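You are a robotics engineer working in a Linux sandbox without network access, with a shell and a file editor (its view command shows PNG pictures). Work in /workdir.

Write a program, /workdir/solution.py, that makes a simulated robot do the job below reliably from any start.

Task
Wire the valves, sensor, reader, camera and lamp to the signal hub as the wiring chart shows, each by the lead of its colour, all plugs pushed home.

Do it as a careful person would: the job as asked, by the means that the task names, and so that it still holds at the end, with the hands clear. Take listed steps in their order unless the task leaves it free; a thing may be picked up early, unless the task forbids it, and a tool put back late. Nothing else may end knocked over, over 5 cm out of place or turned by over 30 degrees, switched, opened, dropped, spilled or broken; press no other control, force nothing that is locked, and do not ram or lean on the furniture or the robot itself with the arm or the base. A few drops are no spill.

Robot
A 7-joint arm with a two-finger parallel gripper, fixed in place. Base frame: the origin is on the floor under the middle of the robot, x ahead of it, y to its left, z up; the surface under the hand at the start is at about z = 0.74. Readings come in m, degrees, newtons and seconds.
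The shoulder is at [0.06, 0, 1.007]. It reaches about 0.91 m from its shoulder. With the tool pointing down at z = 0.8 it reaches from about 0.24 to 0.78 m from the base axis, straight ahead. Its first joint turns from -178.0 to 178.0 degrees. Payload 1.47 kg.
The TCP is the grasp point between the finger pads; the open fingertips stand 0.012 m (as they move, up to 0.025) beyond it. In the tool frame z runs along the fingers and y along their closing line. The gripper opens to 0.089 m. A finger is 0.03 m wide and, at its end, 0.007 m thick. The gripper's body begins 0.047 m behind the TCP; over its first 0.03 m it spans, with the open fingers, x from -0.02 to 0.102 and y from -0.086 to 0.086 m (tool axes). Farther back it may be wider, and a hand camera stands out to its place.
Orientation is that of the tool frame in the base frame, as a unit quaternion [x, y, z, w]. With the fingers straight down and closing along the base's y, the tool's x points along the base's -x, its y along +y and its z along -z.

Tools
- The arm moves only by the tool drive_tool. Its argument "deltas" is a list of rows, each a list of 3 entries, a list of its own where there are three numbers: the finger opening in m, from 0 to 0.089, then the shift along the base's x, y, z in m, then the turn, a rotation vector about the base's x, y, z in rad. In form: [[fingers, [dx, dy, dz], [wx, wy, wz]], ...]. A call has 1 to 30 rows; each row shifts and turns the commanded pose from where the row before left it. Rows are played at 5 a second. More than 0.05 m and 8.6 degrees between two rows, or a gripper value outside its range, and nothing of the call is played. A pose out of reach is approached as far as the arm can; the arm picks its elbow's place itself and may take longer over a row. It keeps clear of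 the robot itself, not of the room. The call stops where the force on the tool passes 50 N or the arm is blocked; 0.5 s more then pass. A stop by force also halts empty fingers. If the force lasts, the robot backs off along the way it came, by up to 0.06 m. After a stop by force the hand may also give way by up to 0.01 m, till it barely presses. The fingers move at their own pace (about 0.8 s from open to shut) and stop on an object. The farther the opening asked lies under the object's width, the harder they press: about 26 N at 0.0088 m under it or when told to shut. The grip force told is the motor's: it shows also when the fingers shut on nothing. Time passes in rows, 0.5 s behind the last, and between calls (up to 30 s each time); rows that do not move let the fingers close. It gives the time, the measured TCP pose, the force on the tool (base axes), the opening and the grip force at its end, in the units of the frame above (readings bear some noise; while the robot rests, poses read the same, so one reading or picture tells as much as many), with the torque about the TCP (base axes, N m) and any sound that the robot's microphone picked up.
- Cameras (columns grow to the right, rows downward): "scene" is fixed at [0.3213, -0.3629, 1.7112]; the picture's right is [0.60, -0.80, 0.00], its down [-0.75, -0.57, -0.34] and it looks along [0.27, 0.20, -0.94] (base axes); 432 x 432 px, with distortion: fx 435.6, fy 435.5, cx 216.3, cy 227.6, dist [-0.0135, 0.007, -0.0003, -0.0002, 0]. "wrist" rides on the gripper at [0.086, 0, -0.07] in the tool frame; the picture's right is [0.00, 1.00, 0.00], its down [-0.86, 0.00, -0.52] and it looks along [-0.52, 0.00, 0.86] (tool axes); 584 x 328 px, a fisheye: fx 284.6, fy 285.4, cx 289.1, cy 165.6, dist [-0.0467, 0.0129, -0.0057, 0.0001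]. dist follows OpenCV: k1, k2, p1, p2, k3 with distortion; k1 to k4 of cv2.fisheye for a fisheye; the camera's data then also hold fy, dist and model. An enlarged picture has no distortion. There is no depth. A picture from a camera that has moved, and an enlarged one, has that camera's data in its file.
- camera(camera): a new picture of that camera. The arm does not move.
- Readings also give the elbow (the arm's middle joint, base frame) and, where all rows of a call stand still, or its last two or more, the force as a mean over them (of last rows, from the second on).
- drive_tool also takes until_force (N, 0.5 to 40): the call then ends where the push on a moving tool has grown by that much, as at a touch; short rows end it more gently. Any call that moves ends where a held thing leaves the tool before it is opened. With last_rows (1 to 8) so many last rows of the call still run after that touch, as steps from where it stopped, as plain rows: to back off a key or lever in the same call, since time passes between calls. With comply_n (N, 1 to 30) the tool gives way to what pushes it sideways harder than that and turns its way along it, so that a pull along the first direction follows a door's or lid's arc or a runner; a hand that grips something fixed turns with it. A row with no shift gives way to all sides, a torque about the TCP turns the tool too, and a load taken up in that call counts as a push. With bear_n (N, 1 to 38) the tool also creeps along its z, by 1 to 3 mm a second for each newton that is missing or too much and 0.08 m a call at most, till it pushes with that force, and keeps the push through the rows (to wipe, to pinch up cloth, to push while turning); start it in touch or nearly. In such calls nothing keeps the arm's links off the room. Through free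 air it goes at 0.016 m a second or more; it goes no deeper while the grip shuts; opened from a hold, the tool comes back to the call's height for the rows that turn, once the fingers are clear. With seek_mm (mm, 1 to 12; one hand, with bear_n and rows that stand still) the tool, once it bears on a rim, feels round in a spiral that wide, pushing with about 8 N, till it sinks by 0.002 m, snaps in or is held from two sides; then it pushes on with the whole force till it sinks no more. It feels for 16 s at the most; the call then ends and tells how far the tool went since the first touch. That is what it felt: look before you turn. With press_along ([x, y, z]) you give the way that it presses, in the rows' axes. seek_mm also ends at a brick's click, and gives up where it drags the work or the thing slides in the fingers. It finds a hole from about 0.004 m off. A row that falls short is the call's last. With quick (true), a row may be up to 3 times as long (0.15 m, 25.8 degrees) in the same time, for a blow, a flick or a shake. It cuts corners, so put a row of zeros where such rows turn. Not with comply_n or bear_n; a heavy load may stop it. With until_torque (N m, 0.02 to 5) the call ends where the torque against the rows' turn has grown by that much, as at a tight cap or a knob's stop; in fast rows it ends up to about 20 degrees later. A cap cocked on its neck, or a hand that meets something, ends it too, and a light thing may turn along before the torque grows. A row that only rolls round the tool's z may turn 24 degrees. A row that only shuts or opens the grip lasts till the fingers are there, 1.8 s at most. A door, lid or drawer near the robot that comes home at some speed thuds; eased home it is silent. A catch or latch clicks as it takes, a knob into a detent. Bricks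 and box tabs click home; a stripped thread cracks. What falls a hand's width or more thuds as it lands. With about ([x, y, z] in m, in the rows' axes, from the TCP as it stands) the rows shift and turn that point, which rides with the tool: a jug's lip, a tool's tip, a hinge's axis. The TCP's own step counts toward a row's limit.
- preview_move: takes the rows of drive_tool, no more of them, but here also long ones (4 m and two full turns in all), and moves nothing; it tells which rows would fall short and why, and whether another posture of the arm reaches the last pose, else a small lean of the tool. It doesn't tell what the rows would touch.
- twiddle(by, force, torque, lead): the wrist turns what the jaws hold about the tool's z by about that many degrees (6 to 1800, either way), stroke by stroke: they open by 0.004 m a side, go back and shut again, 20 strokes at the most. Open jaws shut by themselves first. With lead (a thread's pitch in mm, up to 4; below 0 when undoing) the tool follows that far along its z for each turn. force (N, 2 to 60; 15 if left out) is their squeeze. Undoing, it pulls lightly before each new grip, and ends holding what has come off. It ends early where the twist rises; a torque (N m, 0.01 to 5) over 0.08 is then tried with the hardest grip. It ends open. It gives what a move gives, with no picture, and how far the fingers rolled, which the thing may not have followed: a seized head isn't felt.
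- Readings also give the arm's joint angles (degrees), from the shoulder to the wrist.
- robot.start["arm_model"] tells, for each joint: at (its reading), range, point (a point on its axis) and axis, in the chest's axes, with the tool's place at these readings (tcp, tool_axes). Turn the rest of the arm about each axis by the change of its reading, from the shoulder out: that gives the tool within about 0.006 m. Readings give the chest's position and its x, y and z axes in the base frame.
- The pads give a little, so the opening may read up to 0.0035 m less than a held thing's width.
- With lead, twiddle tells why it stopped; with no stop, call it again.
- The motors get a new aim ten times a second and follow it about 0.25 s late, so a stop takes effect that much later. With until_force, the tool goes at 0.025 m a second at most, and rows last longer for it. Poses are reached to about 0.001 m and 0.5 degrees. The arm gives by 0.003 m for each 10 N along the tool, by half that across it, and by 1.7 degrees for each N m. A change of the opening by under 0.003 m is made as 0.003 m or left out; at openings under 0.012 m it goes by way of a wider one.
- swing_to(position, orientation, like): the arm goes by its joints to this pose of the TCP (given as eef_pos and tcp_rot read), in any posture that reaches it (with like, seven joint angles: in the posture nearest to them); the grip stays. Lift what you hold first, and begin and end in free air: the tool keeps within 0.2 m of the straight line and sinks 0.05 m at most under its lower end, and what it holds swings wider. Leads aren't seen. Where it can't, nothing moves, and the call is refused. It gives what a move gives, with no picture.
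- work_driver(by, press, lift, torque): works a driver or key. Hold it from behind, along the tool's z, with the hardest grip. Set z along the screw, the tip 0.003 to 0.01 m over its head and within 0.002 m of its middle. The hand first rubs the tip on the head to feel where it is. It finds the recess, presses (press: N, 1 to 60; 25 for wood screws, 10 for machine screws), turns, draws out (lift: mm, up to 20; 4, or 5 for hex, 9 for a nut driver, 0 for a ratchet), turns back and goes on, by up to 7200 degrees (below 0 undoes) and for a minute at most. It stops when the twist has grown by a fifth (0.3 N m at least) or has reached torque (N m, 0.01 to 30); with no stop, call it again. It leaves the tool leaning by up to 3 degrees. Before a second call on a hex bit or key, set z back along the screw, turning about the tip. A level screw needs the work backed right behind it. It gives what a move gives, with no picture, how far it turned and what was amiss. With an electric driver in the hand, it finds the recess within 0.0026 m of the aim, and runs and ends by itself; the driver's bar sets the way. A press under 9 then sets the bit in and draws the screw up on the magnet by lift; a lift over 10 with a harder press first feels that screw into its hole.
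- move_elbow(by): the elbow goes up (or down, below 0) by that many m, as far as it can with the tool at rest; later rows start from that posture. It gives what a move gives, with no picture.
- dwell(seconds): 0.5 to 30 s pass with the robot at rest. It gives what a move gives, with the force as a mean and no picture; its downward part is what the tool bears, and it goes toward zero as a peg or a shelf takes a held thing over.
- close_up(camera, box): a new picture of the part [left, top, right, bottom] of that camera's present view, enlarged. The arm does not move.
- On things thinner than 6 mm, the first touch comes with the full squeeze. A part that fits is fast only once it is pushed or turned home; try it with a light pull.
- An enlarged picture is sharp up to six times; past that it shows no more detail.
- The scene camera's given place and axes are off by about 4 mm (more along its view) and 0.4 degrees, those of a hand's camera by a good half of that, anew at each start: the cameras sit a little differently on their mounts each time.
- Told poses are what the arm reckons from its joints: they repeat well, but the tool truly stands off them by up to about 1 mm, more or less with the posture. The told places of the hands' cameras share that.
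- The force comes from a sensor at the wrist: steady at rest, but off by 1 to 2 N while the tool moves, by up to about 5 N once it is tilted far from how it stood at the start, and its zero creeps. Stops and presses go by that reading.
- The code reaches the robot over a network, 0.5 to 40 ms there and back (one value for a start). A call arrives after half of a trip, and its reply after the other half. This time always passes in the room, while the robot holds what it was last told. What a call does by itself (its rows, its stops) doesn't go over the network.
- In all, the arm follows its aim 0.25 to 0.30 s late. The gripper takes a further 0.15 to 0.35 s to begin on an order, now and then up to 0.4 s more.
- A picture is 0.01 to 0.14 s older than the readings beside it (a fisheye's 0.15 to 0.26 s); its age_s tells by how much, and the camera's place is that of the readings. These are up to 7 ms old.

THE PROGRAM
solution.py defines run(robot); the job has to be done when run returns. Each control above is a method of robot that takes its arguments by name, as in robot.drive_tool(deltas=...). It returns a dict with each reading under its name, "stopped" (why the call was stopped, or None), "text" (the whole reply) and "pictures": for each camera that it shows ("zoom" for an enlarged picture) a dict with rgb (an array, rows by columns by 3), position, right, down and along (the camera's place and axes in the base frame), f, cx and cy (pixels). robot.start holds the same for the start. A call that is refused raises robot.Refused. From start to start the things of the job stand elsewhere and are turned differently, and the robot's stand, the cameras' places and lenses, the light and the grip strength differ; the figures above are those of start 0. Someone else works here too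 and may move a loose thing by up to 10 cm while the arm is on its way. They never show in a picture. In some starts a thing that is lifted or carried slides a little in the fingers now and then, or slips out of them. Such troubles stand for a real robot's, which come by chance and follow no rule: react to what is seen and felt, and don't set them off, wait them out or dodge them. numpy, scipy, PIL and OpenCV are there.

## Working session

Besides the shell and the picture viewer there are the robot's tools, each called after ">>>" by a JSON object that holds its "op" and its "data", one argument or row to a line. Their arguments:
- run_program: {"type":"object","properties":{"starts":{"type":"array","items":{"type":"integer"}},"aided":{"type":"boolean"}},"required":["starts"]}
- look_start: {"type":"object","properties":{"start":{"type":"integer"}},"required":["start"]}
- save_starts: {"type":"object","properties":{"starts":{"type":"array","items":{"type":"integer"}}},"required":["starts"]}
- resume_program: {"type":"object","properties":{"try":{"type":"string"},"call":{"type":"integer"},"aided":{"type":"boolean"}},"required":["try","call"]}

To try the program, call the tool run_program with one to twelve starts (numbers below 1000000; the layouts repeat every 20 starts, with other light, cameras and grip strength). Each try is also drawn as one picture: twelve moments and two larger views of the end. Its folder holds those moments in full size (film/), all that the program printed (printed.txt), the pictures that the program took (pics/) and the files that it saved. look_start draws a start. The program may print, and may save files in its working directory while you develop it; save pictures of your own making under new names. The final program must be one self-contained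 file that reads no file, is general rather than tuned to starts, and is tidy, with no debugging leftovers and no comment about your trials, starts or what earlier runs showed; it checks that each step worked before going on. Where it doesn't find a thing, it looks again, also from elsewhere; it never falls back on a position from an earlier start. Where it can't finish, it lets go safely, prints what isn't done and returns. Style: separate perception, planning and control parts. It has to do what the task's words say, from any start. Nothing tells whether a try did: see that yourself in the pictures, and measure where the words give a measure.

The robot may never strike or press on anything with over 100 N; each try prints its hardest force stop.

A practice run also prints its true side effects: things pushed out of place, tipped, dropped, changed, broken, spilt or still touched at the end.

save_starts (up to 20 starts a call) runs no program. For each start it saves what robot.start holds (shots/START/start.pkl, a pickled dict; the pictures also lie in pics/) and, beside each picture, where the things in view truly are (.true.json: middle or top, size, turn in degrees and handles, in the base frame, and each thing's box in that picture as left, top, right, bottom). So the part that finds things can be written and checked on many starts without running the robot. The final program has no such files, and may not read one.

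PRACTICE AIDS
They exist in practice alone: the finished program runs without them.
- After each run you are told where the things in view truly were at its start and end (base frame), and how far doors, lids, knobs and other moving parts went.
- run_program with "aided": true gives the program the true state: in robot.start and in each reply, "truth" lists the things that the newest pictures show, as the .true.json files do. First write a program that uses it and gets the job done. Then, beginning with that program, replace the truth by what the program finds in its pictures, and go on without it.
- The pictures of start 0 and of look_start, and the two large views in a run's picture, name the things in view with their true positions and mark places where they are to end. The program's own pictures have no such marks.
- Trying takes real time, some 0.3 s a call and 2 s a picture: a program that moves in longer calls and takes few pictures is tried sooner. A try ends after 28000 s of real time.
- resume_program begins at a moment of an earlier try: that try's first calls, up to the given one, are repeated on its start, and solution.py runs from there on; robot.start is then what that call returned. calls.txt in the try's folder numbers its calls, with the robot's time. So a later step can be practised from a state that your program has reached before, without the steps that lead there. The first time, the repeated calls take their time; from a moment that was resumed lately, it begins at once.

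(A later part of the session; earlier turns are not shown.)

```bash
cd /workdir && cat src/70_job.py dev/tail.py
```

```text
# ======================================================================================
# The job
# ======================================================================================

ROUNDS = 5
MOVES_PER_ROUND = 40
SETBACKS_PER_ROUND = 3
TOW_COST = 0.9
TOWS_IN_ALL = 10
UNPLUG_COST = 1.45
MOST_UNPLUGS = 2
HOME_GAP = 0.001


class Wiring:
    """Plugs the leads in, one end after the other, and sees that they stay in."""

    def __init__(self, hand, rail, leads):
        self.hand, self.rail, self.leads = hand, rail, leads
        self.lookout = Lookout(hand, rail, leads)

    # ---- moves ----

    def handling(self, lead, *tools):
        self.hand.take_posture(choose_posture(tools, self.hand.posture))
        return Handling(self.hand, self.rail, lead)

    def pick_up(self, handling, around, grip):
        """Take a loose plug, and draw it out from between its neighbours or from under a cord."""
        around.step.socket.grips.append(grip)
        handling.take(grip)
        around.lead.forget(around.plug)
        if grip.on_boot or around.roofed(grip):
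            handling.draw_back()

    def plug_in(self, around, grip):
        """Take a loose plug and push it into its socket."""
        step = around.step
        with self.handling(step.lead, grip.tool, step.socket.pose @ invert(grip.plug) @ grip.tool) as handling:
            self.pick_up(handling, around, grip)
            handling.carry(step.socket)
            handling.insert(step.socket)
        self.confirm(step.lead, step.socket)

    def tow(self, around, grip, table_map):
        """Move a loose plug to its lane, or to where it is easier to take."""
        step, cords = around.step, list(present_cords(self.leads).values())
        others = [other for other in steps_of(self.leads, self.rail) if other.plug is not step.plug]
        step.socket.tows += 1
        posture = posture_for_tow(step, grip, self.rail, self.hand.posture)
        spot = plan_spot(step, others, grip, cords, around.boxes, table_map, posture)
        self.hand.take_posture(posture)
        with Handling(self.hand, self.rail, step.lead) as handling:
            self.pick_up(handling, around, grip)
            height = CARRY_HEIGHT if crosses(cords, step.plug, spot) else TOW_HEIGHT
            handling.lay(spot @ roll_for(step, grip, posture), height)

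    def unplug(self, lead, socket, table_map):
        """Pull a plug out again and lay it aside, because its cord hangs over another."""
        others, grip = steps_of(self.leads, self.rail), seated_grip(socket.pose, lead)
        cords = [cord for (owner, _), cord in present_cords(self.leads).items() if owner is not lead]
        boxes = rail_boxes(self.rail, but=socket)
        for other in others:
            boxes += plug_boxes(other.plug, other.lead.kind.width)
        socket.unplugs += 1
        spot = plan_spot(Step(lead, socket.pose, socket), others, grip, cords, boxes, table_map,
                         choose_posture([grip.tool], self.hand.posture))
        with self.handling(lead, grip.tool) as handling:
            handling.take(grip)
            socket.filled = socket.home = False
            handling.withdraw()
            handling.lay(spot, CARRY_HEIGHT)

    def reseat(self, lead, socket, plug):
        """Pull out a plug that does not sit right and push it in anew."""
        grip = seated_grip(plug, lead)
        with self.handling(lead, grip.tool) as handling:
            handling.take(grip)
            socket.filled = socket.home = False
            handling.withdraw()
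            handling.insert(socket)
        self.confirm(lead, socket)

    # ---- checks ----

    def examine(self, lead, socket):
        """See whether there is a plug in a socket and whether it is home. Gives its pose, or None."""
        plug = self.lookout.plug_at(lead, socket)
        socket.filled = plug is not None
        socket.home = socket.filled and socket.gap(plug) < HOME_GAP
        return plug

    def confirm(self, lead, socket):
        """See that a plug which was just pushed in is home."""
        socket.filled = True
        self.examine(lead, socket)
        if not socket.home:
            raise Trouble(f"the {lead.colour} plug does not show home in {socket.name}")

    def check(self, lead, socket):
        """Put a socket's plug right if it has crept out. True where it was home."""
        plug = self.examine(lead, socket)
        if socket.filled and not socket.home:
            self.reseat(lead, socket, plug)
            return False
        return socket.home

    def audit(self, wanted):
        """Check the wanted sockets from right to left. True where all their plugs were home."""
        pairs = [(lead, socket) for lead in self.leads for socket in lead.sockets if wanted(lead, socket)]
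        pairs.sort(key=lambda pair: self.rail.along(pair[1].pose))
        return all([attempt(self.check, lead, socket) for lead, socket in pairs])

    # ---- choices ----

    def serve(self, step, table_map):
        """Plug a step's plug in, or clear the way for that, whichever promises more."""
        socket, options = step.socket, []
        around = attempt(self.lookout.inspect, step)
        blocker = worst_cover(self.leads, step, around.hanging if around else {})
        if around:
            if not step.on_side and (grip := best_grip(plugging_grips, around)):
                options.append((grip.cost, self.plug_in, (around, grip)))
            if socket.tows < TOWS_IN_ALL and (grip := best_grip(towing_grips, around)):
                options.append((grip.cost + TOW_COST + 0.4 * socket.tows, self.tow, (around, grip, table_map)))
        elif step.lead.nearest(step.plug) is not step.plug:
            raise Trouble(f"the {step.lead.colour} plug has to be looked at anew")
        elif not blocker:
            step.lead.forget(step.plug)
        if blocker and blocker[1].unplugs < MOST_UNPLUGS and (around or socket.setbacks):
            cost = UNPLUG_COST + 0.5 * blocker[1].unplugs - 0.1 * socket.setbacks
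            options.append((cost, self.unplug, (*blocker, table_map)))
        if not options:
            raise Trouble(f"the {step.lead.colour} plug cannot be taken as it lies")
        _, move, arguments = min(options, key=lambda option: option[0])
        move(*arguments)

    def make_way(self, step, table_map):
        """Move a plug to its lane, from under where cords are going to hang."""
        around = self.lookout.inspect(step)
        grip = best_grip(towing_grips, around)
        if grip is None or grip.cost > UNPLUG_COST:
            raise Trouble(f"there is no room to move the {step.lead.colour} plug aside")
        self.tow(around, grip, table_map)

    def steps(self, patience):
        return [step for step in steps_of(self.leads, self.rail) if step.socket.setbacks < patience]

    def advance(self, patience):
        """Plan, look where the plan begins and plan again until the two agree; then make one move."""
        table_map = looked_at = None
        for _ in range(3):
            plan = make_plan(self.steps(patience), self.rail, self.hand.pose)
            in_the_way = plan.next_tow()
            step = in_the_way or plan.next_plug()
            if table_map and apart(step.plug, looked_at) < 0.06:
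                break
            looked_at, table_map = step.plug, self.lookout.look_down(step.plug[:3, 3])
        step.plug = step.lead.nearest(step.plug)
        try:
            (self.make_way if in_the_way else self.serve)(step, table_map)
        except Trouble:
            step.socket.setbacks += 1
            raise

    def work_round(self, patience):
        """Make moves until no plug is left that has had fewer setbacks than patience allows."""
        missing = 0
        for _ in range(MOVES_PER_ROUND):
            if self.hand.heard("pop"):
                self.hand.forget("pop")
                self.audit(lambda _, socket: socket.filled)
            if sum(lead.missing for lead in self.leads) > missing:
                attempt(self.lookout.scan_table)
                self.audit(lambda lead, socket: lead.missing and not socket.filled)
            missing = sum(lead.missing for lead in self.leads)
            if not self.steps(patience):
                return
            attempt(self.advance, patience)

    def run(self):
        for number in range(1, ROUNDS + 1):
            self.work_round(number * SETBACKS_PER_ROUND)
            if self.audit(lambda *_: True):
                return


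def run(robot):
    hand = Hand(robot)
    found = next(filter(None, (attempt(survey, hand, offset) for offset in (0.0, 0.03, -0.03, 0.06))), None)
    if found is None:
        print("Not done: the sockets and the chart could not be made out, so nothing is wired.")
    else:
        rail, leads = found
        Wiring(hand, rail, leads).run()
        missing = [f"the {lead.colour} plug into {socket.name}"
                   for lead in leads for socket in lead.sockets if not socket.home]
        print(f"Not done: {', '.join(missing)}." if missing else "All plugs are home.")
    attempt(hand.retire)


# ---- development logging ----
import pickle as _pickle, time as _time, traceback as _tb
np.set_printoptions(precision=3, suppress=True, linewidth=200)
_T0 = _time.time(); _N = [0]; _PIC = [0]; _COL = [None]
def _show(p):
    e = Rotation.from_matrix(p[:3, :3]).as_euler('ZYX', degrees=True)
    return f'({p[0,3]*1e3:.1f},{p[1,3]*1e3:.1f},{p[2,3]*1e3:.1f} y{e[0]:.1f} p{e[1]:.1f} r{e[2]:.1f})'
def _sock(s): return 'H' + s.name[-1] if s.name.startswith('hub') else 'D'
def _fmt(x):
    if isinstance(x, np.ndarray) and x.shape == (4, 4): return _show(x)
    if isinstance(x, Grip): return f'Grip({_show(x.tool @ invert(leaning(0)))} o{x.opening*1e3:.1f} t{x.thickness*1e3:.1f} c{x.cost:.2f})'
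    if isinstance(x, Surroundings): return f'{x.lead.colour}@{_show(x.plug)}' + ''.join(f' hang-{c}{v:.1f}' for c, v in x.hanging.items() if v > .1)
    if isinstance(x, Lead): return x.colour
    if isinstance(x, Step): return f'{x.lead.colour}@{_show(x.plug)}->{_sock(x.socket)}'
    if isinstance(x, Socket): return _sock(x)
    if isinstance(x, (list, tuple)): return '[' + ', '.join(_fmt(y) for y in x[:6]) + (f' ..{len(x)}' if len(x) > 6 else '') + ']'
    if isinstance(x, (float, np.floating)): return f'{x:.4f}'
    if isinstance(x, np.ndarray) and x.size > 20: return f'<{x.shape}>'
    if isinstance(x, (str, int, bool, np.bool_, np.ndarray, type(None))): return str(x)
    if isinstance(x, View): return f'pic{getattr(x, "n", "?")}'
    return type(x).__name__
class _Robot:
    def __init__(s, r): s.r = r; s.start = r.start; s.Refused = r.Refused
    def __getattr__(s, name):
        def call(**kw):
            t = _time.time(); rep = getattr(s.r, name)(**kw); _N[0] += 1
            opts = {k: v for k, v in kw.items() if k not in ('deltas', 'press_along', 'orientation', 'camera')}
            line = f'    #{_N[0]} {name} {len(kw.get("deltas", ""))} {opts} {_time.time() - t:.1f}s'
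            if 'eef_pos' in rep:
                T = frame(rep['eef_pos'], Rotation.from_quat(rep['tcp_rot']).as_matrix())
                line += f' t={rep.get("time_s")} {_show(T @ invert(leaning(0)))} F{np.array(rep.get("mean force", rep["force"]))} o{rep["opening"]*1e3:.1f} j{np.round(rep["joint angles"]).astype(int)}'
            known = ('time_s', 'eef_pos', 'tcp_rot', 'force', 'mean force', 'moment', 'opening', 'grip_force', 'joint angles', 'elbow', 'chest', 'joints allow')
            if not rep.get('pictures'): line += ' ' + ' | '.join(l for l in rep['text'].split('\n') if not l.startswith(known))
            if rep.get('stopped'): line += ' STOPPED ' + str(rep['stopped'])
            for c, p in (rep.get('pictures') or {}).items():
                p = dict(p); _PIC[0] = _N[0]; cv2.imwrite(f'p{_N[0]:04d}.png', p.pop('rgb')[..., ::-1]); _pickle.dump(p, open(f'p{_N[0]:04d}.pkl', 'wb'))
            if rep.get('pictures') and 'truth' in rep:
                _pickle.dump(rep['truth'], open(f't{_N[0]:04d}.pkl', 'wb'))
                if _COL[0]: line += ' TRUE ' + ' '.join(f"({t['centre'][0]*1e3:.0f},{t['centre'][1]*1e3:.0f},{t['centre'][2]*1e3:.0f} y{t.get('yaw',-90)+90:.0f} t{t.get('tilt')})" for t in rep['truth'] if t['name'] == _COL[0] + ' plug')
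            print(line, flush=True)
            return rep
        return call
_view_of = Hand.view_of
def _vo(self, reply):
    v = _view_of(self, reply); v.n = _PIC[0]; return v
Hand.view_of = _vo
_DEPTH = [0]
def _trace(owner, name, enter=False, quiet=False):
    f = owner.get(name) if isinstance(owner, dict) else getattr(owner, name, None)
    if f is None: return
    def g(*a, **k):
        if enter and len(a) > 1 and isinstance(a[1], Lead): _COL[0] = a[1].colour
        if enter and len(a) > 1 and isinstance(a[1], Step): _COL[0] = a[1].lead.colour
        if enter: print(f'> {name} {_fmt(a[1:])} [{_time.time() - _T0:.0f}s]', flush=True)
        t = _time.process_time(); _DEPTH[0] += quiet
        try: r = f(*a, **k)
        finally: _DEPTH[0] -= quiet
        if not _DEPTH[0] and (r is not None or not enter): print(f'  {name}{"" if enter else _fmt(a)[:170]} = {_fmt(r)} cpu{_time.process_time() - t:.1f}', flush=True)
        return r
    if isinstance(owner, dict): owner[name] = g
    else: setattr(owner, name, g)
for _n in ('find_hub', 'calibrate', 'read_chart', 'match_chart', 'worst_cover', 'crosses', 'fit_lying_plug', 'fit_held_plug', 'fit_seated_plug'): _trace(globals(), _n)
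_trace(globals(), 'plan_spot', quiet=True)
_best_grip = best_grip
def best_grip(grips, around):
    t = _time.process_time(); r = _best_grip(grips, around)
    print(f"  {'plan_grip' if grips is plugging_grips else 'plan_tow'}[{_fmt(around)}] = {_fmt(r)} skew{(yaw_of(r.plug) - yaw_of(around.plug)) if r else 0:.0f} cpu{_time.process_time() - t:.1f}", flush=True)
    return r
for _c in (Wiring, Lookout, Handling):
    for _n, _f in list(vars(_c).items()):
        if callable(_f) and (not _n.startswith('_') or _n == '__exit__') and _n not in ('tool_for', 'lead_along', 'give_way', 'handling', 'steps', 'views_of'): _trace(_c, _n, enter=True)
_Plan = Plan
class Plan(_Plan):
    def __init__(s, steps, rail, place):
        t = _time.process_time(); super().__init__(steps, rail, place)
        v = s.next_tow()
        print('  PLAN', ''.join(l.colour[:3] + ' ' for l in s.order), '|', ' '.join(f'{x.lead.colour[:3]}{_sock(x.socket)}({x.plug[0,3]*1e3:.0f},{x.plug[1,3]*1e3:.0f},{yaw_of(x.plug):.0f})@{p*1e3:.0f}{m*1e3:+.0f}' for x, p, m in zip(s.row, s.places, off_lane(s.places, s.lanes(s.order)))), f'c{s.cost(s.order):.2f}', 'TOW ' + _fmt(v) if v else '', f'cpu{_time.process_time() - t:.1f}', flush=True)
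_trace(Surroundings, 'roofed')
_advance = Wiring.advance
def _adv(self, patience):
    if _N[0] > _LIMIT: raise SystemError('time limit')
    print('  STATE', _N[0], [(l.colour, "".join(str(int(s.filled) + int(s.home)) for s in l.sockets)) for l in self.leads])
    return _advance(self, patience)
Wiring.advance = _adv
_LIMIT = 700
_survey = survey
def survey(hand, offset):
    r = _survey(hand, offset); rail, leads = r
    print('SURVEY', _show(rail.pose), 'J', np.round(hand.calibration.joints * 1e3, 1), 'M', np.round(hand.calibration.mount * 1e3, 1), hand.calibration.balance, [(l.colour, [(s.name, round(rail.along(s.pose), 4)) for s in l.sockets], PLUG_KINDS.index(l.kind)) for l in leads])
    _pickle.dump(dict(face=rail.pose, joints=hand.calibration.joints, mount=hand.calibration.mount, balance=hand.calibration.balance, hand_mount=hand.mount, hub=[(s.pose, PLUG_KINDS.index(s.kind)) for s in rail.hub], dev=[(s.pose, PLUG_KINDS.index(s.kind)) for s in rail.devices],
                      leads=[(l.colour, [rail.sockets.index(s) for s in l.sockets]) for l in leads]), open('survey.pkl', 'wb'))
    return r
_find_plugs = TableMap.find_plugs
def _fp(self, colour, width):
    r = _find_plugs(self, colour, width)
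    if colour == _COL[0]: print('  find_plugs', colour, _fmt(r))
    return r
TableMap.find_plugs = _fp
_run = run
def run(robot):
    try: _run(_Robot(robot))
    except Exception: _tb.print_exc(file=__import__('sys').stdout)
    print((' ' * 1500 + '\n') + 'END', round(_time.time() - _T0), 's real')
```

>>> {"op": "run_program", "data": {
  "starts": [193,182,187,191,194,180,183,185,188,196,198,199],
  "aided": true
}}

```text
start 193: the program ran to its end; ended at 958 s after 486 calls; force stops 0; side effects: none; picture: runs/028_start193/film.png
truly, at the start (base frame, m): red lead middle [0.456, 0.155, 0.743]; red plug middle [0.571, 0.184, 0.748], turned -90.0 degrees; red plug middle [0.572, 0.131, 0.747], turned -90.0 degrees; blue lead middle [0.549, 0.168, 0.744]; blue plug middle [0.635, 0.25, 0.747], turned -58.0 degrees; blue plug middle [0.661, 0.205, 0.747], turned -58.0 degrees; yellow lead middle [0.531, 0.084, 0.743]; yellow plug middle [0.654, 0.097, 0.747], turned -105.0 degrees; yellow plug middle [0.64, 0.046, 0.747], turned -105.0 degrees; black lead middle [0.487, -0.007, 0.743]; black plug middle [0.606, -0.01, 0.747], turned -104.0 degrees; black plug middle [0.593, -0.06, 0.747], turned -104.0 degrees; green lead middle [0.504, -0.26, 0.743]; green plug middle [0.622, -0.263, 0.747], turned -104.0 degrees; green plug middle [0.61, -0.313, 0.747], turned -104.0 degrees; purple lead middle [0.487, -0.149, 0.743]
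truly, at the end (base frame, m): red lead middle [0.596, 0.183, 0.763]; red plug middle [0.693, 0.302, 0.78], turned -90.0 degrees; red plug middle [0.693, 0.065, 0.78], turned -90.0 degrees; blue lead middle [0.584, 0.18, 0.76]; blue plug middle [0.693, 0.258, 0.78], turned -89.0 degrees; blue plug middle [0.693, 0.105, 0.78], turned -90.0 degrees; yellow lead middle [0.586, 0.096, 0.759]; yellow plug middle [0.695, 0.183, 0.78], turned -90.0 degrees; yellow plug middle [0.695, 0.025, 0.78], turned -90.0 degrees; black lead middle [0.584, -0.093, 0.761]; black plug middle [0.693, -0.015, 0.78], turned -90.0 degrees; black plug middle [0.693, -0.165, 0.78], turned -90.0 degrees; green lead middle [0.598, -0.172, 0.765]; green plug middle [0.693, -0.055, 0.78], turned -90.0 degrees; green plug middle [0.693, -0.3, 0.78], turned -91.0 degrees; purple lead middle [0.584, -0.174, 0.762]
3, (709.4,258.6,780.0 y-0.0 p0.0 r0.0), blue] = [(709.5,257.8,780.1 y0.7 p0.2 r0.2), 0.9592] cpu0.3
  plug_at = (709.5,257.8,780.2 y0.7 p0.2 r0.2) cpu0.4
  examine = (709.5,257.8,780.2 y0.7 p0.2 r0.2) cpu0.4
  check = True cpu0.4
> check [red, D] [1805s]
> examine [red, D] [1805s]
> plug_at [red, D] [1805s]
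    #484 drive_tool 4 {} 1.6s t=954.8 (691.0,302.3,921.8 y0.1 p-8.1 r0.2) F[ 0.86 -0.23  0.08] o22.7 j[  -6   71   86   58  -78   91 -129] 
    #485 close_up 0 {'box': [238, 47, 338, 147]} 1.6s TRUE (693,302,780 y0 t90) (693,65,780 y0 t90)
  fit_seated_plug[pic485, (709.5,302.7,780.0 y-0.0 p0.0 r0.0), red] = [(709.5,302.0,780.2 y0.3 p0.2 r0.1), 0.8497] cpu0.3
  plug_at = (709.5,302.0,780.2 y0.3 p0.2 r0.1) cpu0.4
  examine = (709.5,302.0,780.2 y0.3 p0.2 r0.1) cpu0.4
  check = True cpu0.4
  audit = True cpu5.0
All plugs are home.
    #486 drive_tool 12 {} 3.0s t=958.2 (439.7,-0.3,1029.0 y0.1 p-20.1 r-0.1) F[ 1.  -1.2  0.3] o22.7 j[ -90   82  132  138  -69   99 -127] 
                                                                                                                                                                                                                                                                                                                                                                                                                                                                                                                                                                                                                                                                                                                                                                                                                                                                                                                                                                                                                                                                                                                                                                                                                                                                                                                                                                                                                                                                                                                                                            
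END 1812 s real

start 182: the program ran to its end; ended at 1020 s after 515 calls; force stops 0; side effects: none; picture: runs/028_start182/film.png
truly, at the start (base frame, m): red lead middle [0.446, 0.216, 0.743]; red plug middle [0.564, 0.225, 0.747], turned -99.0 degrees; red plug middle [0.556, 0.173, 0.747], turned -99.0 degrees; blue lead middle [0.547, 0.266, 0.743]; blue plug middle [0.644, 0.311, 0.747], turned -61.0 degrees; blue plug middle [0.67, 0.266, 0.747], turned -61.0 degrees; yellow lead middle [0.537, 0.123, 0.743]; yellow plug middle [0.652, 0.161, 0.747], turned -84.0 degrees; yellow plug middle [0.657, 0.109, 0.747], turned -84.0 degrees; black lead middle [0.482, 0.027, 0.743]; black plug middle [0.6, 0.043, 0.747], turned -95.0 degrees; black plug middle [0.595, -0.009, 0.747], turned -95.0 degrees; green lead middle [0.532, -0.226, 0.743]; green plug middle [0.647, -0.197, 0.747], turned -88.0 degrees; green plug middle [0.649, -0.249, 0.747], turned -88.0 degrees; purple lead middle [0.495, -0.099, 0.743]
truly, at the end (base frame, m): red lead middle [0.597, 0.233, 0.762]; red plug middle [0.693, 0.352, 0.78], turned -90.0 degrees; red plug middle [0.693, 0.115, 0.78], turned -90.0 degrees; blue lead middle [0.586, 0.246, 0.761]; blue plug middle [0.693, 0.308, 0.78], turned -90.0 degrees; blue plug middle [0.693, 0.155, 0.78], turned -90.0 degrees; yellow lead middle [0.585, 0.155, 0.76]; yellow plug middle [0.695, 0.233, 0.78], turned -90.0 degrees; yellow plug middle [0.695, 0.075, 0.78], turned -90.0 degrees; black lead middle [0.583, -0.043, 0.762]; black plug middle [0.693, 0.035, 0.781], turned -89.0 degrees; black plug middle [0.693, -0.114, 0.78], turned -91.0 degrees; green lead middle [0.598, -0.122, 0.765];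 green plug middle [0.693, -0.005, 0.78], turned -90.0 degrees; green plug middle [0.693, -0.25, 0.78], turned -91.0 degrees; purple lead middle [0.584, -0.124, 0.762]
09.6,308.5,782.0 y0.0 p0.0 r0.0), blue] = [(710.0,307.9,781.8 y0.1 p-0.2 r0.2), 0.9608] cpu0.3
  plug_at = (710.0,307.9,779.6 y0.1 p-0.2 r0.2) cpu0.4
  examine = (710.0,307.9,779.6 y0.1 p-0.2 r0.2) cpu0.4
  check = True cpu0.4
> check [red, D] [1803s]
> examine [red, D] [1803s]
> plug_at [red, D] [1803s]
    #513 drive_tool 4 {} 1.4s t=1015.9 (680.5,352.2,921.7 y0.1 p-12.5 r-0.1) F[ 0.29  0.32 -0.23] o22.8 j[  -1   71   84   58  -81   88 -123] 
    #514 close_up 0 {'box': [237, 43, 339, 145]} 1.5s TRUE (693,352,780 y0 t89) (693,115,780 y0 t89)
  fit_seated_plug[pic514, (709.6,352.4,781.1 y0.0 p0.0 r0.0), red] = [(709.8,352.2,781.1 y0.4 p0.3 r0.2), 0.8212] cpu0.3
  plug_at = (709.8,352.2,779.8 y0.4 p0.3 r0.2) cpu0.4
  examine = (709.8,352.2,779.8 y0.4 p0.3 r0.2) cpu0.4
  check = True cpu0.4
  audit = True cpu5.2
All plugs are home.
    #515 drive_tool 13 {} 3.2s t=1020.2 (440.5,0.0,1030.5 y-0.3 p-19.6 r0.2) F[ 0.2  0.  -0.1] o22.8 j[ -91   81  132  137  -68   98 -127] 
                                                                                                                                                                                                                                                                                                                                                                                                                                                                                                                                                                                                                                                                                                                                                                                                                                                                                                                                                                                                                                                                                                                                                                                                                                                                                                 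                                                                                                                                                                                                                                                           
END 1809 s real

start 187: the program ran to its end; ended at 1082 s after 572 calls; force stops 0; side effects: none; picture: runs/028_start187/film.png
truly, at the start (base frame, m): red lead middle [0.48, 0.033, 0.744]; red plug middle [0.598, 0.018, 0.747], turned -107.0 degrees; red plug middle [0.579, -0.029, 0.747], turned -110.0 degrees; blue lead middle [0.5, 0.084, 0.744]; blue plug middle [0.596, 0.139, 0.747], turned -77.0 degrees; blue plug middle [0.626, 0.093, 0.747], turned -78.0 degrees; yellow lead middle [0.543, -0.13, 0.743]; yellow plug middle [0.656, -0.087, 0.747], turned -82.0 degrees; yellow plug middle [0.664, -0.139, 0.747], turned -82.0 degrees; black lead middle [0.525, -0.208, 0.743]; black plug middle [0.639, -0.177, 0.747], turned -87.0 degrees; black plug middle [0.641, -0.229, 0.747], turned -87.0 degrees; green lead middle [0.543, -0.367, 0.744]; green plug middle [0.657, -0.394, 0.747], turned -112.0 degrees; green plug middle [0.638, -0.44, 0.747], turned -117.0 degrees; purple lead middle [0.538, -0.305, 0.744]
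truly, at the end (base frame, m): red lead middle [0.615, 0.015, 0.765]; red plug middle [0.693, 0.152, 0.78], turned -89.0 degrees; red plug middle [0.693, -0.085, 0.78], turned -90.0 degrees; blue lead middle [0.598, 0.035, 0.77]; blue plug middle [0.693, 0.108, 0.781], turned -90.0 degrees; blue plug middle [0.693, -0.044, 0.78], turned -92.0 degrees; yellow lead middle [0.585, -0.046, 0.758]; yellow plug middle [0.695, 0.033, 0.78], turned -90.0 degrees; yellow plug middle [0.695, -0.125, 0.78], turned -90.0 degrees; black lead middle [0.584, -0.24, 0.76]; black plug middle [0.693, -0.165, 0.78], turned -89.0 degrees; black plug middle [0.693, -0.315, 0.78], turned -91.0 degrees; green lead middle [0.597, -0.326, 0.762]; green plug middle [0.693, -0.205, 0.78], turned -90.0 degrees; green plug middle [0.693, -0.451, 0.779], turned -90.0 degrees; purple lead middle [0.583, -0.314, 0.76]
9, (710.0,108.5,781.0 y0.1 p0.0 r0.0), blue] = [(710.4,109.2,780.8 y0.0 p-0.1 r0.1), 0.9005] cpu0.3
  plug_at = (710.4,109.2,778.6 y0.0 p-0.1 r0.1) cpu0.4
  examine = (710.4,109.2,778.6 y0.0 p-0.1 r0.1) cpu0.4
  check = True cpu0.4
> check [red, D] [1969s]
> examine [red, D] [1969s]
> plug_at [red, D] [1969s]
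    #570 drive_tool 4 {} 1.8s t=1078.8 (705.4,151.6,919.5 y0.1 p-1.9 r-0.1) F[-0.21  0.61 -0.3 ] o22.9 j[ 50  73 -92  63  76  97 166] 
    #571 close_up 0 {'box': [237, 43, 341, 147]} 2.0s TRUE (693,152,780 y1 t90) (693,-85,780 y0 t90)
  fit_seated_plug[pic571, (709.9,152.5,781.6 y0.1 p0.0 r0.0), red] = [(710.3,152.3,781.4 y0.9 p-0.7 r0.3), 0.8894] cpu0.3
  plug_at = (710.3,152.3,778.6 y0.9 p-0.7 r0.3) cpu0.4
  examine = (710.3,152.3,778.6 y0.9 p-0.7 r0.3) cpu0.4
  check = True cpu0.4
  audit = True cpu4.3
All plugs are home.
    #572 drive_tool 10 {} 3.0s t=1081.8 (439.7,0.7,1029.1 y-0.2 p-20.1 r0.3) F[ 0.3 -0.1 -0.5] o22.9 j[  96   76 -131  138   65   92  129] 
                                                                                                                                                                                                                                                                                                                                                                                                                                                                                                                                                                                                                                                                                                                                                                                                                                                                                                                                                                                                                                                                                                                                                                                                                                                                                                                                                                                                                                                                                                                                                            
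END 1977 s real

start 191: the program ran to its end; ended at 1329 s after 657 calls; force stops 0; side effects: none; picture: runs/028_start191/film.png
truly, at the start (base frame, m): red lead middle [0.544, 0.142, 0.745]; red plug middle [0.656, 0.174, 0.747], turned -85.0 degrees; red plug middle [0.661, 0.123, 0.747], turned -86.0 degrees; blue lead middle [0.493, 0.208, 0.744]; blue plug middle [0.575, 0.298, 0.747], turned -54.0 degrees; blue plug middle [0.596, 0.257, 0.747], turned -52.0 degrees; yellow lead middle [0.5, 0.052, 0.743]; yellow plug middle [0.616, 0.085, 0.747], turned -87.0 degrees; yellow plug middle [0.619, 0.033, 0.747], turned -87.0 degrees; black lead middle [0.485, -0.047, 0.743]; black plug middle [0.598, -0.011, 0.747], turned -85.0 degrees; black plug middle [0.602, -0.063, 0.747], turned -85.0 degrees; green lead middle [0.498, -0.264, 0.743]; green plug middle [0.613, -0.235, 0.747], turned -89.0 degrees; green plug middle [0.614, -0.287, 0.747], turned -89.0 degrees; purple lead middle [0.538, -0.177, 0.743]
truly, at the end (base frame, m): red lead middle [0.606, 0.174, 0.766]; red plug middle [0.693, 0.302, 0.78], turned -88.0 degrees; red plug middle [0.693, 0.065, 0.78], turned -90.0 degrees; blue lead middle [0.607, 0.208, 0.764]; blue plug middle [0.693, 0.258, 0.78], turned -90.0 degrees; blue plug middle [0.693, 0.106, 0.78], turned -91.0 degrees; yellow lead middle [0.585, 0.106, 0.758]; yellow plug middle [0.695, 0.183, 0.78], turned -90.0 degrees; yellow plug middle [0.695, 0.025, 0.78], turned -90.0 degrees; black lead middle [0.583, -0.092, 0.761]; black plug middle [0.693, -0.015, 0.78], turned -89.0 degrees; black plug middle [0.693, -0.165, 0.78], turned -91.0 degrees; green lead middle [0.598, -0.172, 0.764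]; green plug middle [0.693, -0.055, 0.78], turned -90.0 degrees; green plug middle [0.693, -0.301, 0.78], turned -91.0 degrees; purple lead middle [0.584, -0.174, 0.762]
654, (710.2,258.5,781.6 y0.0 p0.0 r0.0), blue] = [(710.5,257.5,781.4 y0.2 p0.0 r0.2), 0.9602] cpu0.3
  plug_at = (710.5,257.5,779.7 y0.2 p0.0 r0.2) cpu0.5
  examine = (710.5,257.5,779.7 y0.2 p0.0 r0.2) cpu0.5
  check = True cpu0.5
> check [red, D] [2356s]
> examine [red, D] [2356s]
> plug_at [red, D] [2356s]
    #655 drive_tool 4 {} 1.5s t=1325.1 (690.5,302.4,922.0 y0.0 p-8.0 r0.0) F[ 0.18 -0.3   0.24] o22.8 j[  -6   72   86   58  -78   92 -129] 
    #656 close_up 0 {'box': [240, 42, 342, 144]} 1.7s TRUE (693,302,780 y2 t90) (693,65,780 y0 t89)
  fit_seated_plug[pic656, (710.2,302.5,781.1 y0.0 p0.0 r0.0), red] = [(710.3,302.0,781.1 y1.6 p0.6 r0.0), 0.8117] cpu0.3
  plug_at = (710.3,302.0,779.8 y1.6 p0.6 r0.0) cpu0.4
  examine = (710.3,302.0,779.8 y1.6 p0.6 r0.0) cpu0.4
  check = True cpu0.4
  audit = True cpu4.9
All plugs are home.
    #657 drive_tool 12 {} 2.8s t=1328.6 (440.0,1.0,1030.0 y0.3 p-20.1 r0.1) F[-0.1 -0.4  0.2] o22.8 j[ -90   82  132  138  -69   99 -127] 
                                                                                                                                                                                                                                                                                                                                                                                                                                                                                                                                                                                                                                                                                                                                                                                                                                                                                                                                                                                                                                                                                                                                                                                                                                                                                              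                                                                                                                                                                                                                                                              
END 2362 s real

start 194: the program ran to its end; ended at 1099 s after 549 calls; force stops 0; side effects: none; picture: runs/028_start194/film.png
truly, at the start (base frame, m): red lead middle [0.457, 0.094, 0.743]; red plug middle [0.571, 0.125, 0.747], turned -87.0 degrees; red plug middle [0.574, 0.073, 0.747], turned -87.0 degrees; blue lead middle [0.497, 0.203, 0.743]; blue plug middle [0.594, 0.272, 0.747], turned -67.0 degrees; blue plug middle [0.614, 0.224, 0.747], turned -67.0 degrees; yellow lead middle [0.534, 0.033, 0.743]; yellow plug middle [0.651, 0.067, 0.747], turned -88.0 degrees; yellow plug middle [0.652, 0.015, 0.747], turned -88.0 degrees; black lead middle [0.502, -0.112, 0.743]; black plug middle [0.616, -0.081, 0.747], turned -87.0 degrees; black plug middle [0.619, -0.133, 0.747], turned -87.0 degrees; green lead middle [0.468, -0.277, 0.743]; green plug middle [0.585, -0.282, 0.747], turned -103.0 degrees; green plug middle [0.575, -0.327, 0.747], turned -111.0 degrees; purple lead middle [0.548, -0.203, 0.743]
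truly, at the end (base frame, m): red lead middle [0.596, 0.133, 0.763]; red plug middle [0.693, 0.252, 0.78], turned -90.0 degrees; red plug middle [0.693, 0.015, 0.78], turned -91.0 degrees; blue lead middle [0.584, 0.13, 0.763]; blue plug middle [0.693, 0.208, 0.781], turned -90.0 degrees; blue plug middle [0.693, 0.055, 0.78], turned -90.0 degrees; yellow lead middle [0.585, 0.052, 0.76]; yellow plug middle [0.695, 0.133, 0.78], turned -90.0 degrees; yellow plug middle [0.695, -0.025, 0.78], turned -90.0 degrees; black lead middle [0.583, -0.14, 0.761]; black plug middle [0.693, -0.065, 0.78], turned -90.0 degrees; black plug middle [0.693, -0.215, 0.78], turned -91.0 degrees; green lead middle [0.597, -0.225, 0.766]; green plug middle [0.693, -0.105, 0.78], turned -90.0 degrees; green plug middle [0.693, -0.351, 0.779], turned -90.0 degrees; purple lead middle [0.583, -0.214, 0.76]
6, (709.1,209.6,782.8 y-0.0 p0.0 r0.0), blue] = [(709.4,208.1,782.6 y0.2 p0.1 r0.4), 0.9722] cpu0.3
  plug_at = (709.4,208.1,779.7 y0.2 p0.1 r0.4) cpu0.5
  examine = (709.4,208.1,779.7 y0.2 p0.1 r0.4) cpu0.5
  check = True cpu0.5
> check [red, D] [1887s]
> examine [red, D] [1887s]
> plug_at [red, D] [1887s]
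    #547 drive_tool 4 {} 1.3s t=1095.5 (697.7,253.0,922.5 y0.2 p-5.2 r0.1) F[0.1  0.91 0.63] o22.8 j[ -11   70   85   59  -74   93 -133] 
    #548 close_up 0 {'box': [237, 44, 339, 146]} 1.8s TRUE (693,252,780 y0 t89) (693,15,780 y-1 t89)
  fit_seated_plug[pic548, (709.1,253.7,780.9 y-0.0 p0.0 r0.0), red] = [(709.1,253.8,781.0 y0.5 p1.1 r0.2), 0.8506] cpu0.3
  plug_at = (709.1,253.8,780.0 y0.5 p1.1 r0.2) cpu0.4
  examine = (709.1,253.8,780.0 y0.5 p1.1 r0.2) cpu0.4
  check = True cpu0.4
  audit = True cpu5.3
All plugs are home.
    #549 drive_tool 11 {} 1.9s t=1098.8 (440.1,-0.3,1030.2 y-0.3 p-19.9 r0.2) F[-0.5  0.5  0.6] o22.8 j[ -92   80  132  138  -67   96 -128] 
                                                                                                                                                                                                                                                                                                                                                                                                                                                                                                                                                                                                                                                                                                                                                                                                                                                                                                                                                                                                                                                                                                                                                                                                                                                                                                                                                                                                                                                                                                                                                            
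END 1892 s real

start 180: the program ran to its end; ended at 851 s after 460 calls; force stops 0; side effects: none; picture: runs/028_start180/film.png
truly, at the start (base frame, m): red lead middle [0.487, 0.058, 0.743]; red plug middle [0.596, 0.048, 0.747], turned -107.0 degrees; red plug middle [0.602, 0.024, 0.747], turned -101.0 degrees; blue lead middle [0.542, 0.125, 0.743]; blue plug middle [0.653, 0.168, 0.747], turned -82.0 degrees; blue plug middle [0.66, 0.116, 0.747], turned -82.0 degrees; yellow lead middle [0.527, -0.035, 0.743]; yellow plug middle [0.646, -0.015, 0.747], turned -93.0 degrees; yellow plug middle [0.643, -0.067, 0.747], turned -93.0 degrees; black lead middle [0.498, -0.149, 0.743]; black plug middle [0.61, -0.108, 0.747], turned -82.0 degrees; black plug middle [0.616, -0.159, 0.747], turned -82.0 degrees; green lead middle [0.54, -0.42, 0.743]; green plug middle [0.645, -0.365, 0.747], turned -75.0 degrees; green plug middle [0.658, -0.415, 0.747], turned -75.0 degrees; purple lead middle [0.472, -0.25, 0.743]
truly, at the end (base frame, m): red lead middle [0.596, 0.083, 0.762]; red plug middle [0.693, 0.202, 0.78], turned -90.0 degrees; red plug middle [0.693, -0.035, 0.78], turned -90.0 degrees; blue lead middle [0.584, 0.081, 0.762]; blue plug middle [0.693, 0.158, 0.78], turned -90.0 degrees; blue plug middle [0.693, 0.005, 0.78], turned -90.0 degrees; yellow lead middle [0.585, 0.004, 0.76]; yellow plug middle [0.695, 0.083, 0.78], turned -90.0 degrees; yellow plug middle [0.695, -0.075, 0.78], turned -90.0 degrees; black lead middle [0.584, -0.19, 0.76]; black plug middle [0.693, -0.115, 0.78], turned -89.0 degrees; black plug middle [0.693, -0.265, 0.78], turned -91.0 degrees; green lead middle [0.597, -0.281, 0.764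]; green plug middle [0.693, -0.155, 0.78], turned -88.0 degrees; green plug middle [0.693, -0.4, 0.78], turned -91.0 degrees; purple lead middle [0.591, -0.283, 0.769]
8  97  44  76 -48] 
    #456 drive_tool 24 {} 4.1s t=844.1 (612.0,0.9,940.1 y0.5 p-0.1 r-0.1) F[0.4 0.1 0.2] o23.2 j[ -18   18   21  100   -7   63 -175] 
    #457 move_elbow 0 {'by': -0.1609999999999998} 1.6s t=846.1 (611.7,0.6,939.9 y0.1 p-0.1 r0.3) F[0.  0.6 0.5] o23.2 j[ -58   70  100   95  -69   97 -141] 
    #458 drive_tool 8 {} 1.8s t=848.3 (705.2,201.8,921.4 y0.0 p-1.9 r-0.3) F[0.36 0.29 0.61] o23.2 j[ -15   72   87   56  -74   96 -138] 
    #459 close_up 0 {'box': [241, 48, 341, 148]} 2.1s TRUE (693,202,780 y0 t90) (693,-35,780 y0 t90)
  fit_seated_plug[pic459, (709.4,201.4,779.8 y-0.0 p0.0 r0.0), red] = [(709.4,201.8,780.0 y0.5 p1.1 r0.1), 0.8387] cpu0.2
  plug_at = (709.4,201.8,780.7 y0.5 p1.1 r0.1) cpu0.3
  examine = (709.4,201.8,780.7 y0.5 p1.1 r0.1) cpu0.3
  check = True cpu0.3
  audit = True cpu3.4
All plugs are home.
    #460 drive_tool 11 {} 2.5s t=851.4 (440.3,-0.9,1029.9 y0.0 p-20.1 r0.6) F[-0.7  0.2  1.8] o23.2 j[ -92   81  132  138  -68   96 -128] 
                                                                                                                                                                                                                                                                                                                                                                                                                                                                                                                                                                                                                                                                                                                                                                                                                                                                                                                                                                                                                                                                                                                                                                                                                                                                                                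                                                                                                                                                                                                                                                            
END 1589 s real

start 183: the program ran to its end; ended at 963 s after 488 calls; force stops 0; side effects: none; picture: runs/028_start183/film.png
truly, at the start (base frame, m): red lead middle [0.444, 0.106, 0.743]; red plug middle [0.562, 0.119, 0.747], turned -97.0 degrees; red plug middle [0.556, 0.067, 0.747], turned -97.0 degrees; blue lead middle [0.542, 0.192, 0.743]; blue plug middle [0.656, 0.225, 0.747], turned -87.0 degrees; blue plug middle [0.659, 0.173, 0.747], turned -87.0 degrees; yellow lead middle [0.541, -0.007, 0.743]; yellow plug middle [0.652, 0.042, 0.747], turned -78.0 degrees; yellow plug middle [0.662, -0.009, 0.747], turned -78.0 degrees; black lead middle [0.517, -0.137, 0.744]; black plug middle [0.604, -0.053, 0.747], turned -59.0 degrees; black plug middle [0.631, -0.107, 0.748], turned -60.0 degrees; green lead middle [0.531, -0.297, 0.743]; green plug middle [0.649, -0.308, 0.747], turned -108.0 degrees; green plug middle [0.633, -0.357, 0.747], turned -108.0 degrees; purple lead middle [0.535, -0.149, 0.745]
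truly, at the end (base frame, m): red lead middle [0.596, 0.133, 0.762]; red plug middle [0.693, 0.252, 0.78], turned -90.0 degrees; red plug middle [0.693, 0.015, 0.78], turned -90.0 degrees; blue lead middle [0.584, 0.131, 0.762]; blue plug middle [0.693, 0.208, 0.78], turned -90.0 degrees; blue plug middle [0.693, 0.055, 0.78], turned -90.0 degrees; yellow lead middle [0.585, 0.055, 0.76]; yellow plug middle [0.695, 0.133, 0.78], turned -90.0 degrees; yellow plug middle [0.695, -0.025, 0.78], turned -90.0 degrees; black lead middle [0.587, -0.157, 0.761]; black plug middle [0.693, -0.065, 0.78], turned -90.0 degrees; black plug middle [0.693, -0.215, 0.78], turned -90.0 degrees; green lead middle [0.597, -0.227, 0.767]; green plug middle [0.693, -0.105, 0.78], turned -90.0 degrees; green plug middle [0.693, -0.351, 0.78], turned -90.0 degrees; purple lead middle [0.587, -0.191, 0.762]
708.3,208.2,782.8 y0.0 p0.0 r0.0), blue] = [(708.8,207.6,782.6 y-0.2 p-0.1 r0.3), 0.8903] cpu0.3
  plug_at = (708.8,207.6,779.8 y-0.2 p-0.1 r0.3) cpu0.5
  examine = (708.8,207.6,779.8 y-0.2 p-0.1 r0.3) cpu0.5
  check = True cpu0.5
> check [red, D] [1780s]
> examine [red, D] [1780s]
> plug_at [red, D] [1780s]
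    #486 drive_tool 4 {} 1.6s t=960.4 (700.6,252.4,921.1 y0.1 p-3.9 r0.5) F[ 0.33 -0.02 -0.39] o22.8 j[ -10   72   88   55  -76   95 -134] 
    #487 close_up 0 {'box': [238, 44, 340, 146]} 1.6s TRUE (693,252,780 y0 t90) (693,15,780 y0 t90)
  fit_seated_plug[pic487, (708.3,252.1,781.2 y0.0 p0.0 r0.0), red] = [(708.6,252.5,781.2 y0.2 p0.6 r0.0), 0.8117] cpu0.3
  plug_at = (708.6,252.5,780.0 y0.2 p0.6 r0.0) cpu0.4
  examine = (708.6,252.5,780.0 y0.2 p0.6 r0.0) cpu0.4
  check = True cpu0.4
  audit = True cpu4.9
All plugs are home.
    #488 drive_tool 11 {} 2.4s t=963.5 (439.4,-0.2,1029.3 y-0.4 p-20.1 r0.1) F[ 0.  -0.5 -0.1] o22.8 j[ -90   83  132  138  -69   99 -126] 
                                                                                                                                                                                                                                                                                                                                                                                                                                                                                                                                                                                                                                                                                                                                                                                                                                                                                                                                                                                                                                                                                                                                                                                                                                                                                                                                                                                                                                                                                                                                                            
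END 1786 s real

start 185: the program ran to its end; ended at 1060 s after 535 calls; force stops 0; side effects: none; picture: runs/028_start185/film.png
truly, at the start (base frame, m): red lead middle [0.518, 0.137, 0.743]; red plug middle [0.636, 0.124, 0.747], turned -109.0 degrees; red plug middle [0.619, 0.075, 0.747], turned -109.0 degrees; blue lead middle [0.543, 0.222, 0.743]; blue plug middle [0.654, 0.264, 0.747], turned -82.0 degrees; blue plug middle [0.661, 0.213, 0.747], turned -82.0 degrees; yellow lead middle [0.533, 0.012, 0.743]; yellow plug middle [0.653, 0.029, 0.747], turned -94.0 degrees; yellow plug middle [0.649, -0.023, 0.747], turned -94.0 degrees; black lead middle [0.54, -0.111, 0.743]; black plug middle [0.648, -0.076, 0.747], turned -77.0 degrees; black plug middle [0.66, -0.127, 0.747], turned -77.0 degrees; green lead middle [0.479, -0.359, 0.743]; green plug middle [0.58, -0.296, 0.747], turned -71.0 degrees; green plug middle [0.597, -0.346, 0.747], turned -71.0 degrees; purple lead middle [0.461, -0.168, 0.743]
truly, at the end (base frame, m): red lead middle [0.596, 0.134, 0.763]; red plug middle [0.693, 0.252, 0.78], turned -90.0 degrees; red plug middle [0.693, 0.015, 0.78], turned -90.0 degrees; blue lead middle [0.584, 0.131, 0.762]; blue plug middle [0.693, 0.208, 0.78], turned -90.0 degrees; blue plug middle [0.693, 0.055, 0.781], turned -90.0 degrees; yellow lead middle [0.585, 0.055, 0.76]; yellow plug middle [0.695, 0.133, 0.78], turned -90.0 degrees; yellow plug middle [0.695, -0.025, 0.78], turned -90.0 degrees; black lead middle [0.584, -0.131, 0.762]; black plug middle [0.693, -0.065, 0.781], turned -90.0 degrees; black plug middle [0.693, -0.215, 0.78], turned -91.0 degrees; green lead middle [0.597, -0.226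, 0.767]; green plug middle [0.693, -0.105, 0.78], turned -90.0 degrees; green plug middle [0.693, -0.351, 0.781], turned -90.0 degrees; purple lead middle [0.583, -0.212, 0.76]
08.0,208.9,783.0 y-0.0 p0.0 r0.0), blue] = [(708.6,206.6,782.7 y0.1 p-1.9 r0.5), 0.9501] cpu0.3
  plug_at = (708.6,206.6,779.3 y0.1 p-1.9 r0.5) cpu0.5
  examine = (708.6,206.6,779.3 y0.1 p-1.9 r0.5) cpu0.5
  check = True cpu0.5
> check [red, D] [1814s]
> examine [red, D] [1814s]
> plug_at [red, D] [1814s]
    #533 drive_tool 4 {} 1.1s t=1056.4 (697.5,253.2,921.5 y0.4 p-5.2 r-0.2) F[ 0.21  0.24 -0.56] o22.7 j[ -11   72   88   58  -78   94 -133] 
    #534 close_up 0 {'box': [236, 42, 340, 146]} 1.6s TRUE (693,252,780 y0 t89) (693,15,780 y0 t89)
  fit_seated_plug[pic534, (708.0,253.0,780.6 y-0.0 p0.0 r0.0), red] = [(708.1,252.5,780.7 y0.3 p1.0 r0.2), 0.8182] cpu0.3
  plug_at = (708.1,252.5,779.7 y0.3 p1.0 r0.2) cpu0.4
  examine = (708.1,252.5,779.7 y0.3 p1.0 r0.2) cpu0.4
  check = True cpu0.4
  audit = True cpu5.0
All plugs are home.
    #535 drive_tool 11 {} 3.0s t=1060.3 (440.3,0.9,1031.0 y-0.2 p-19.9 r0.3) F[ 0.3  0.2 -0.6] o22.7 j[ -90   82  132  137  -68   99 -127] 
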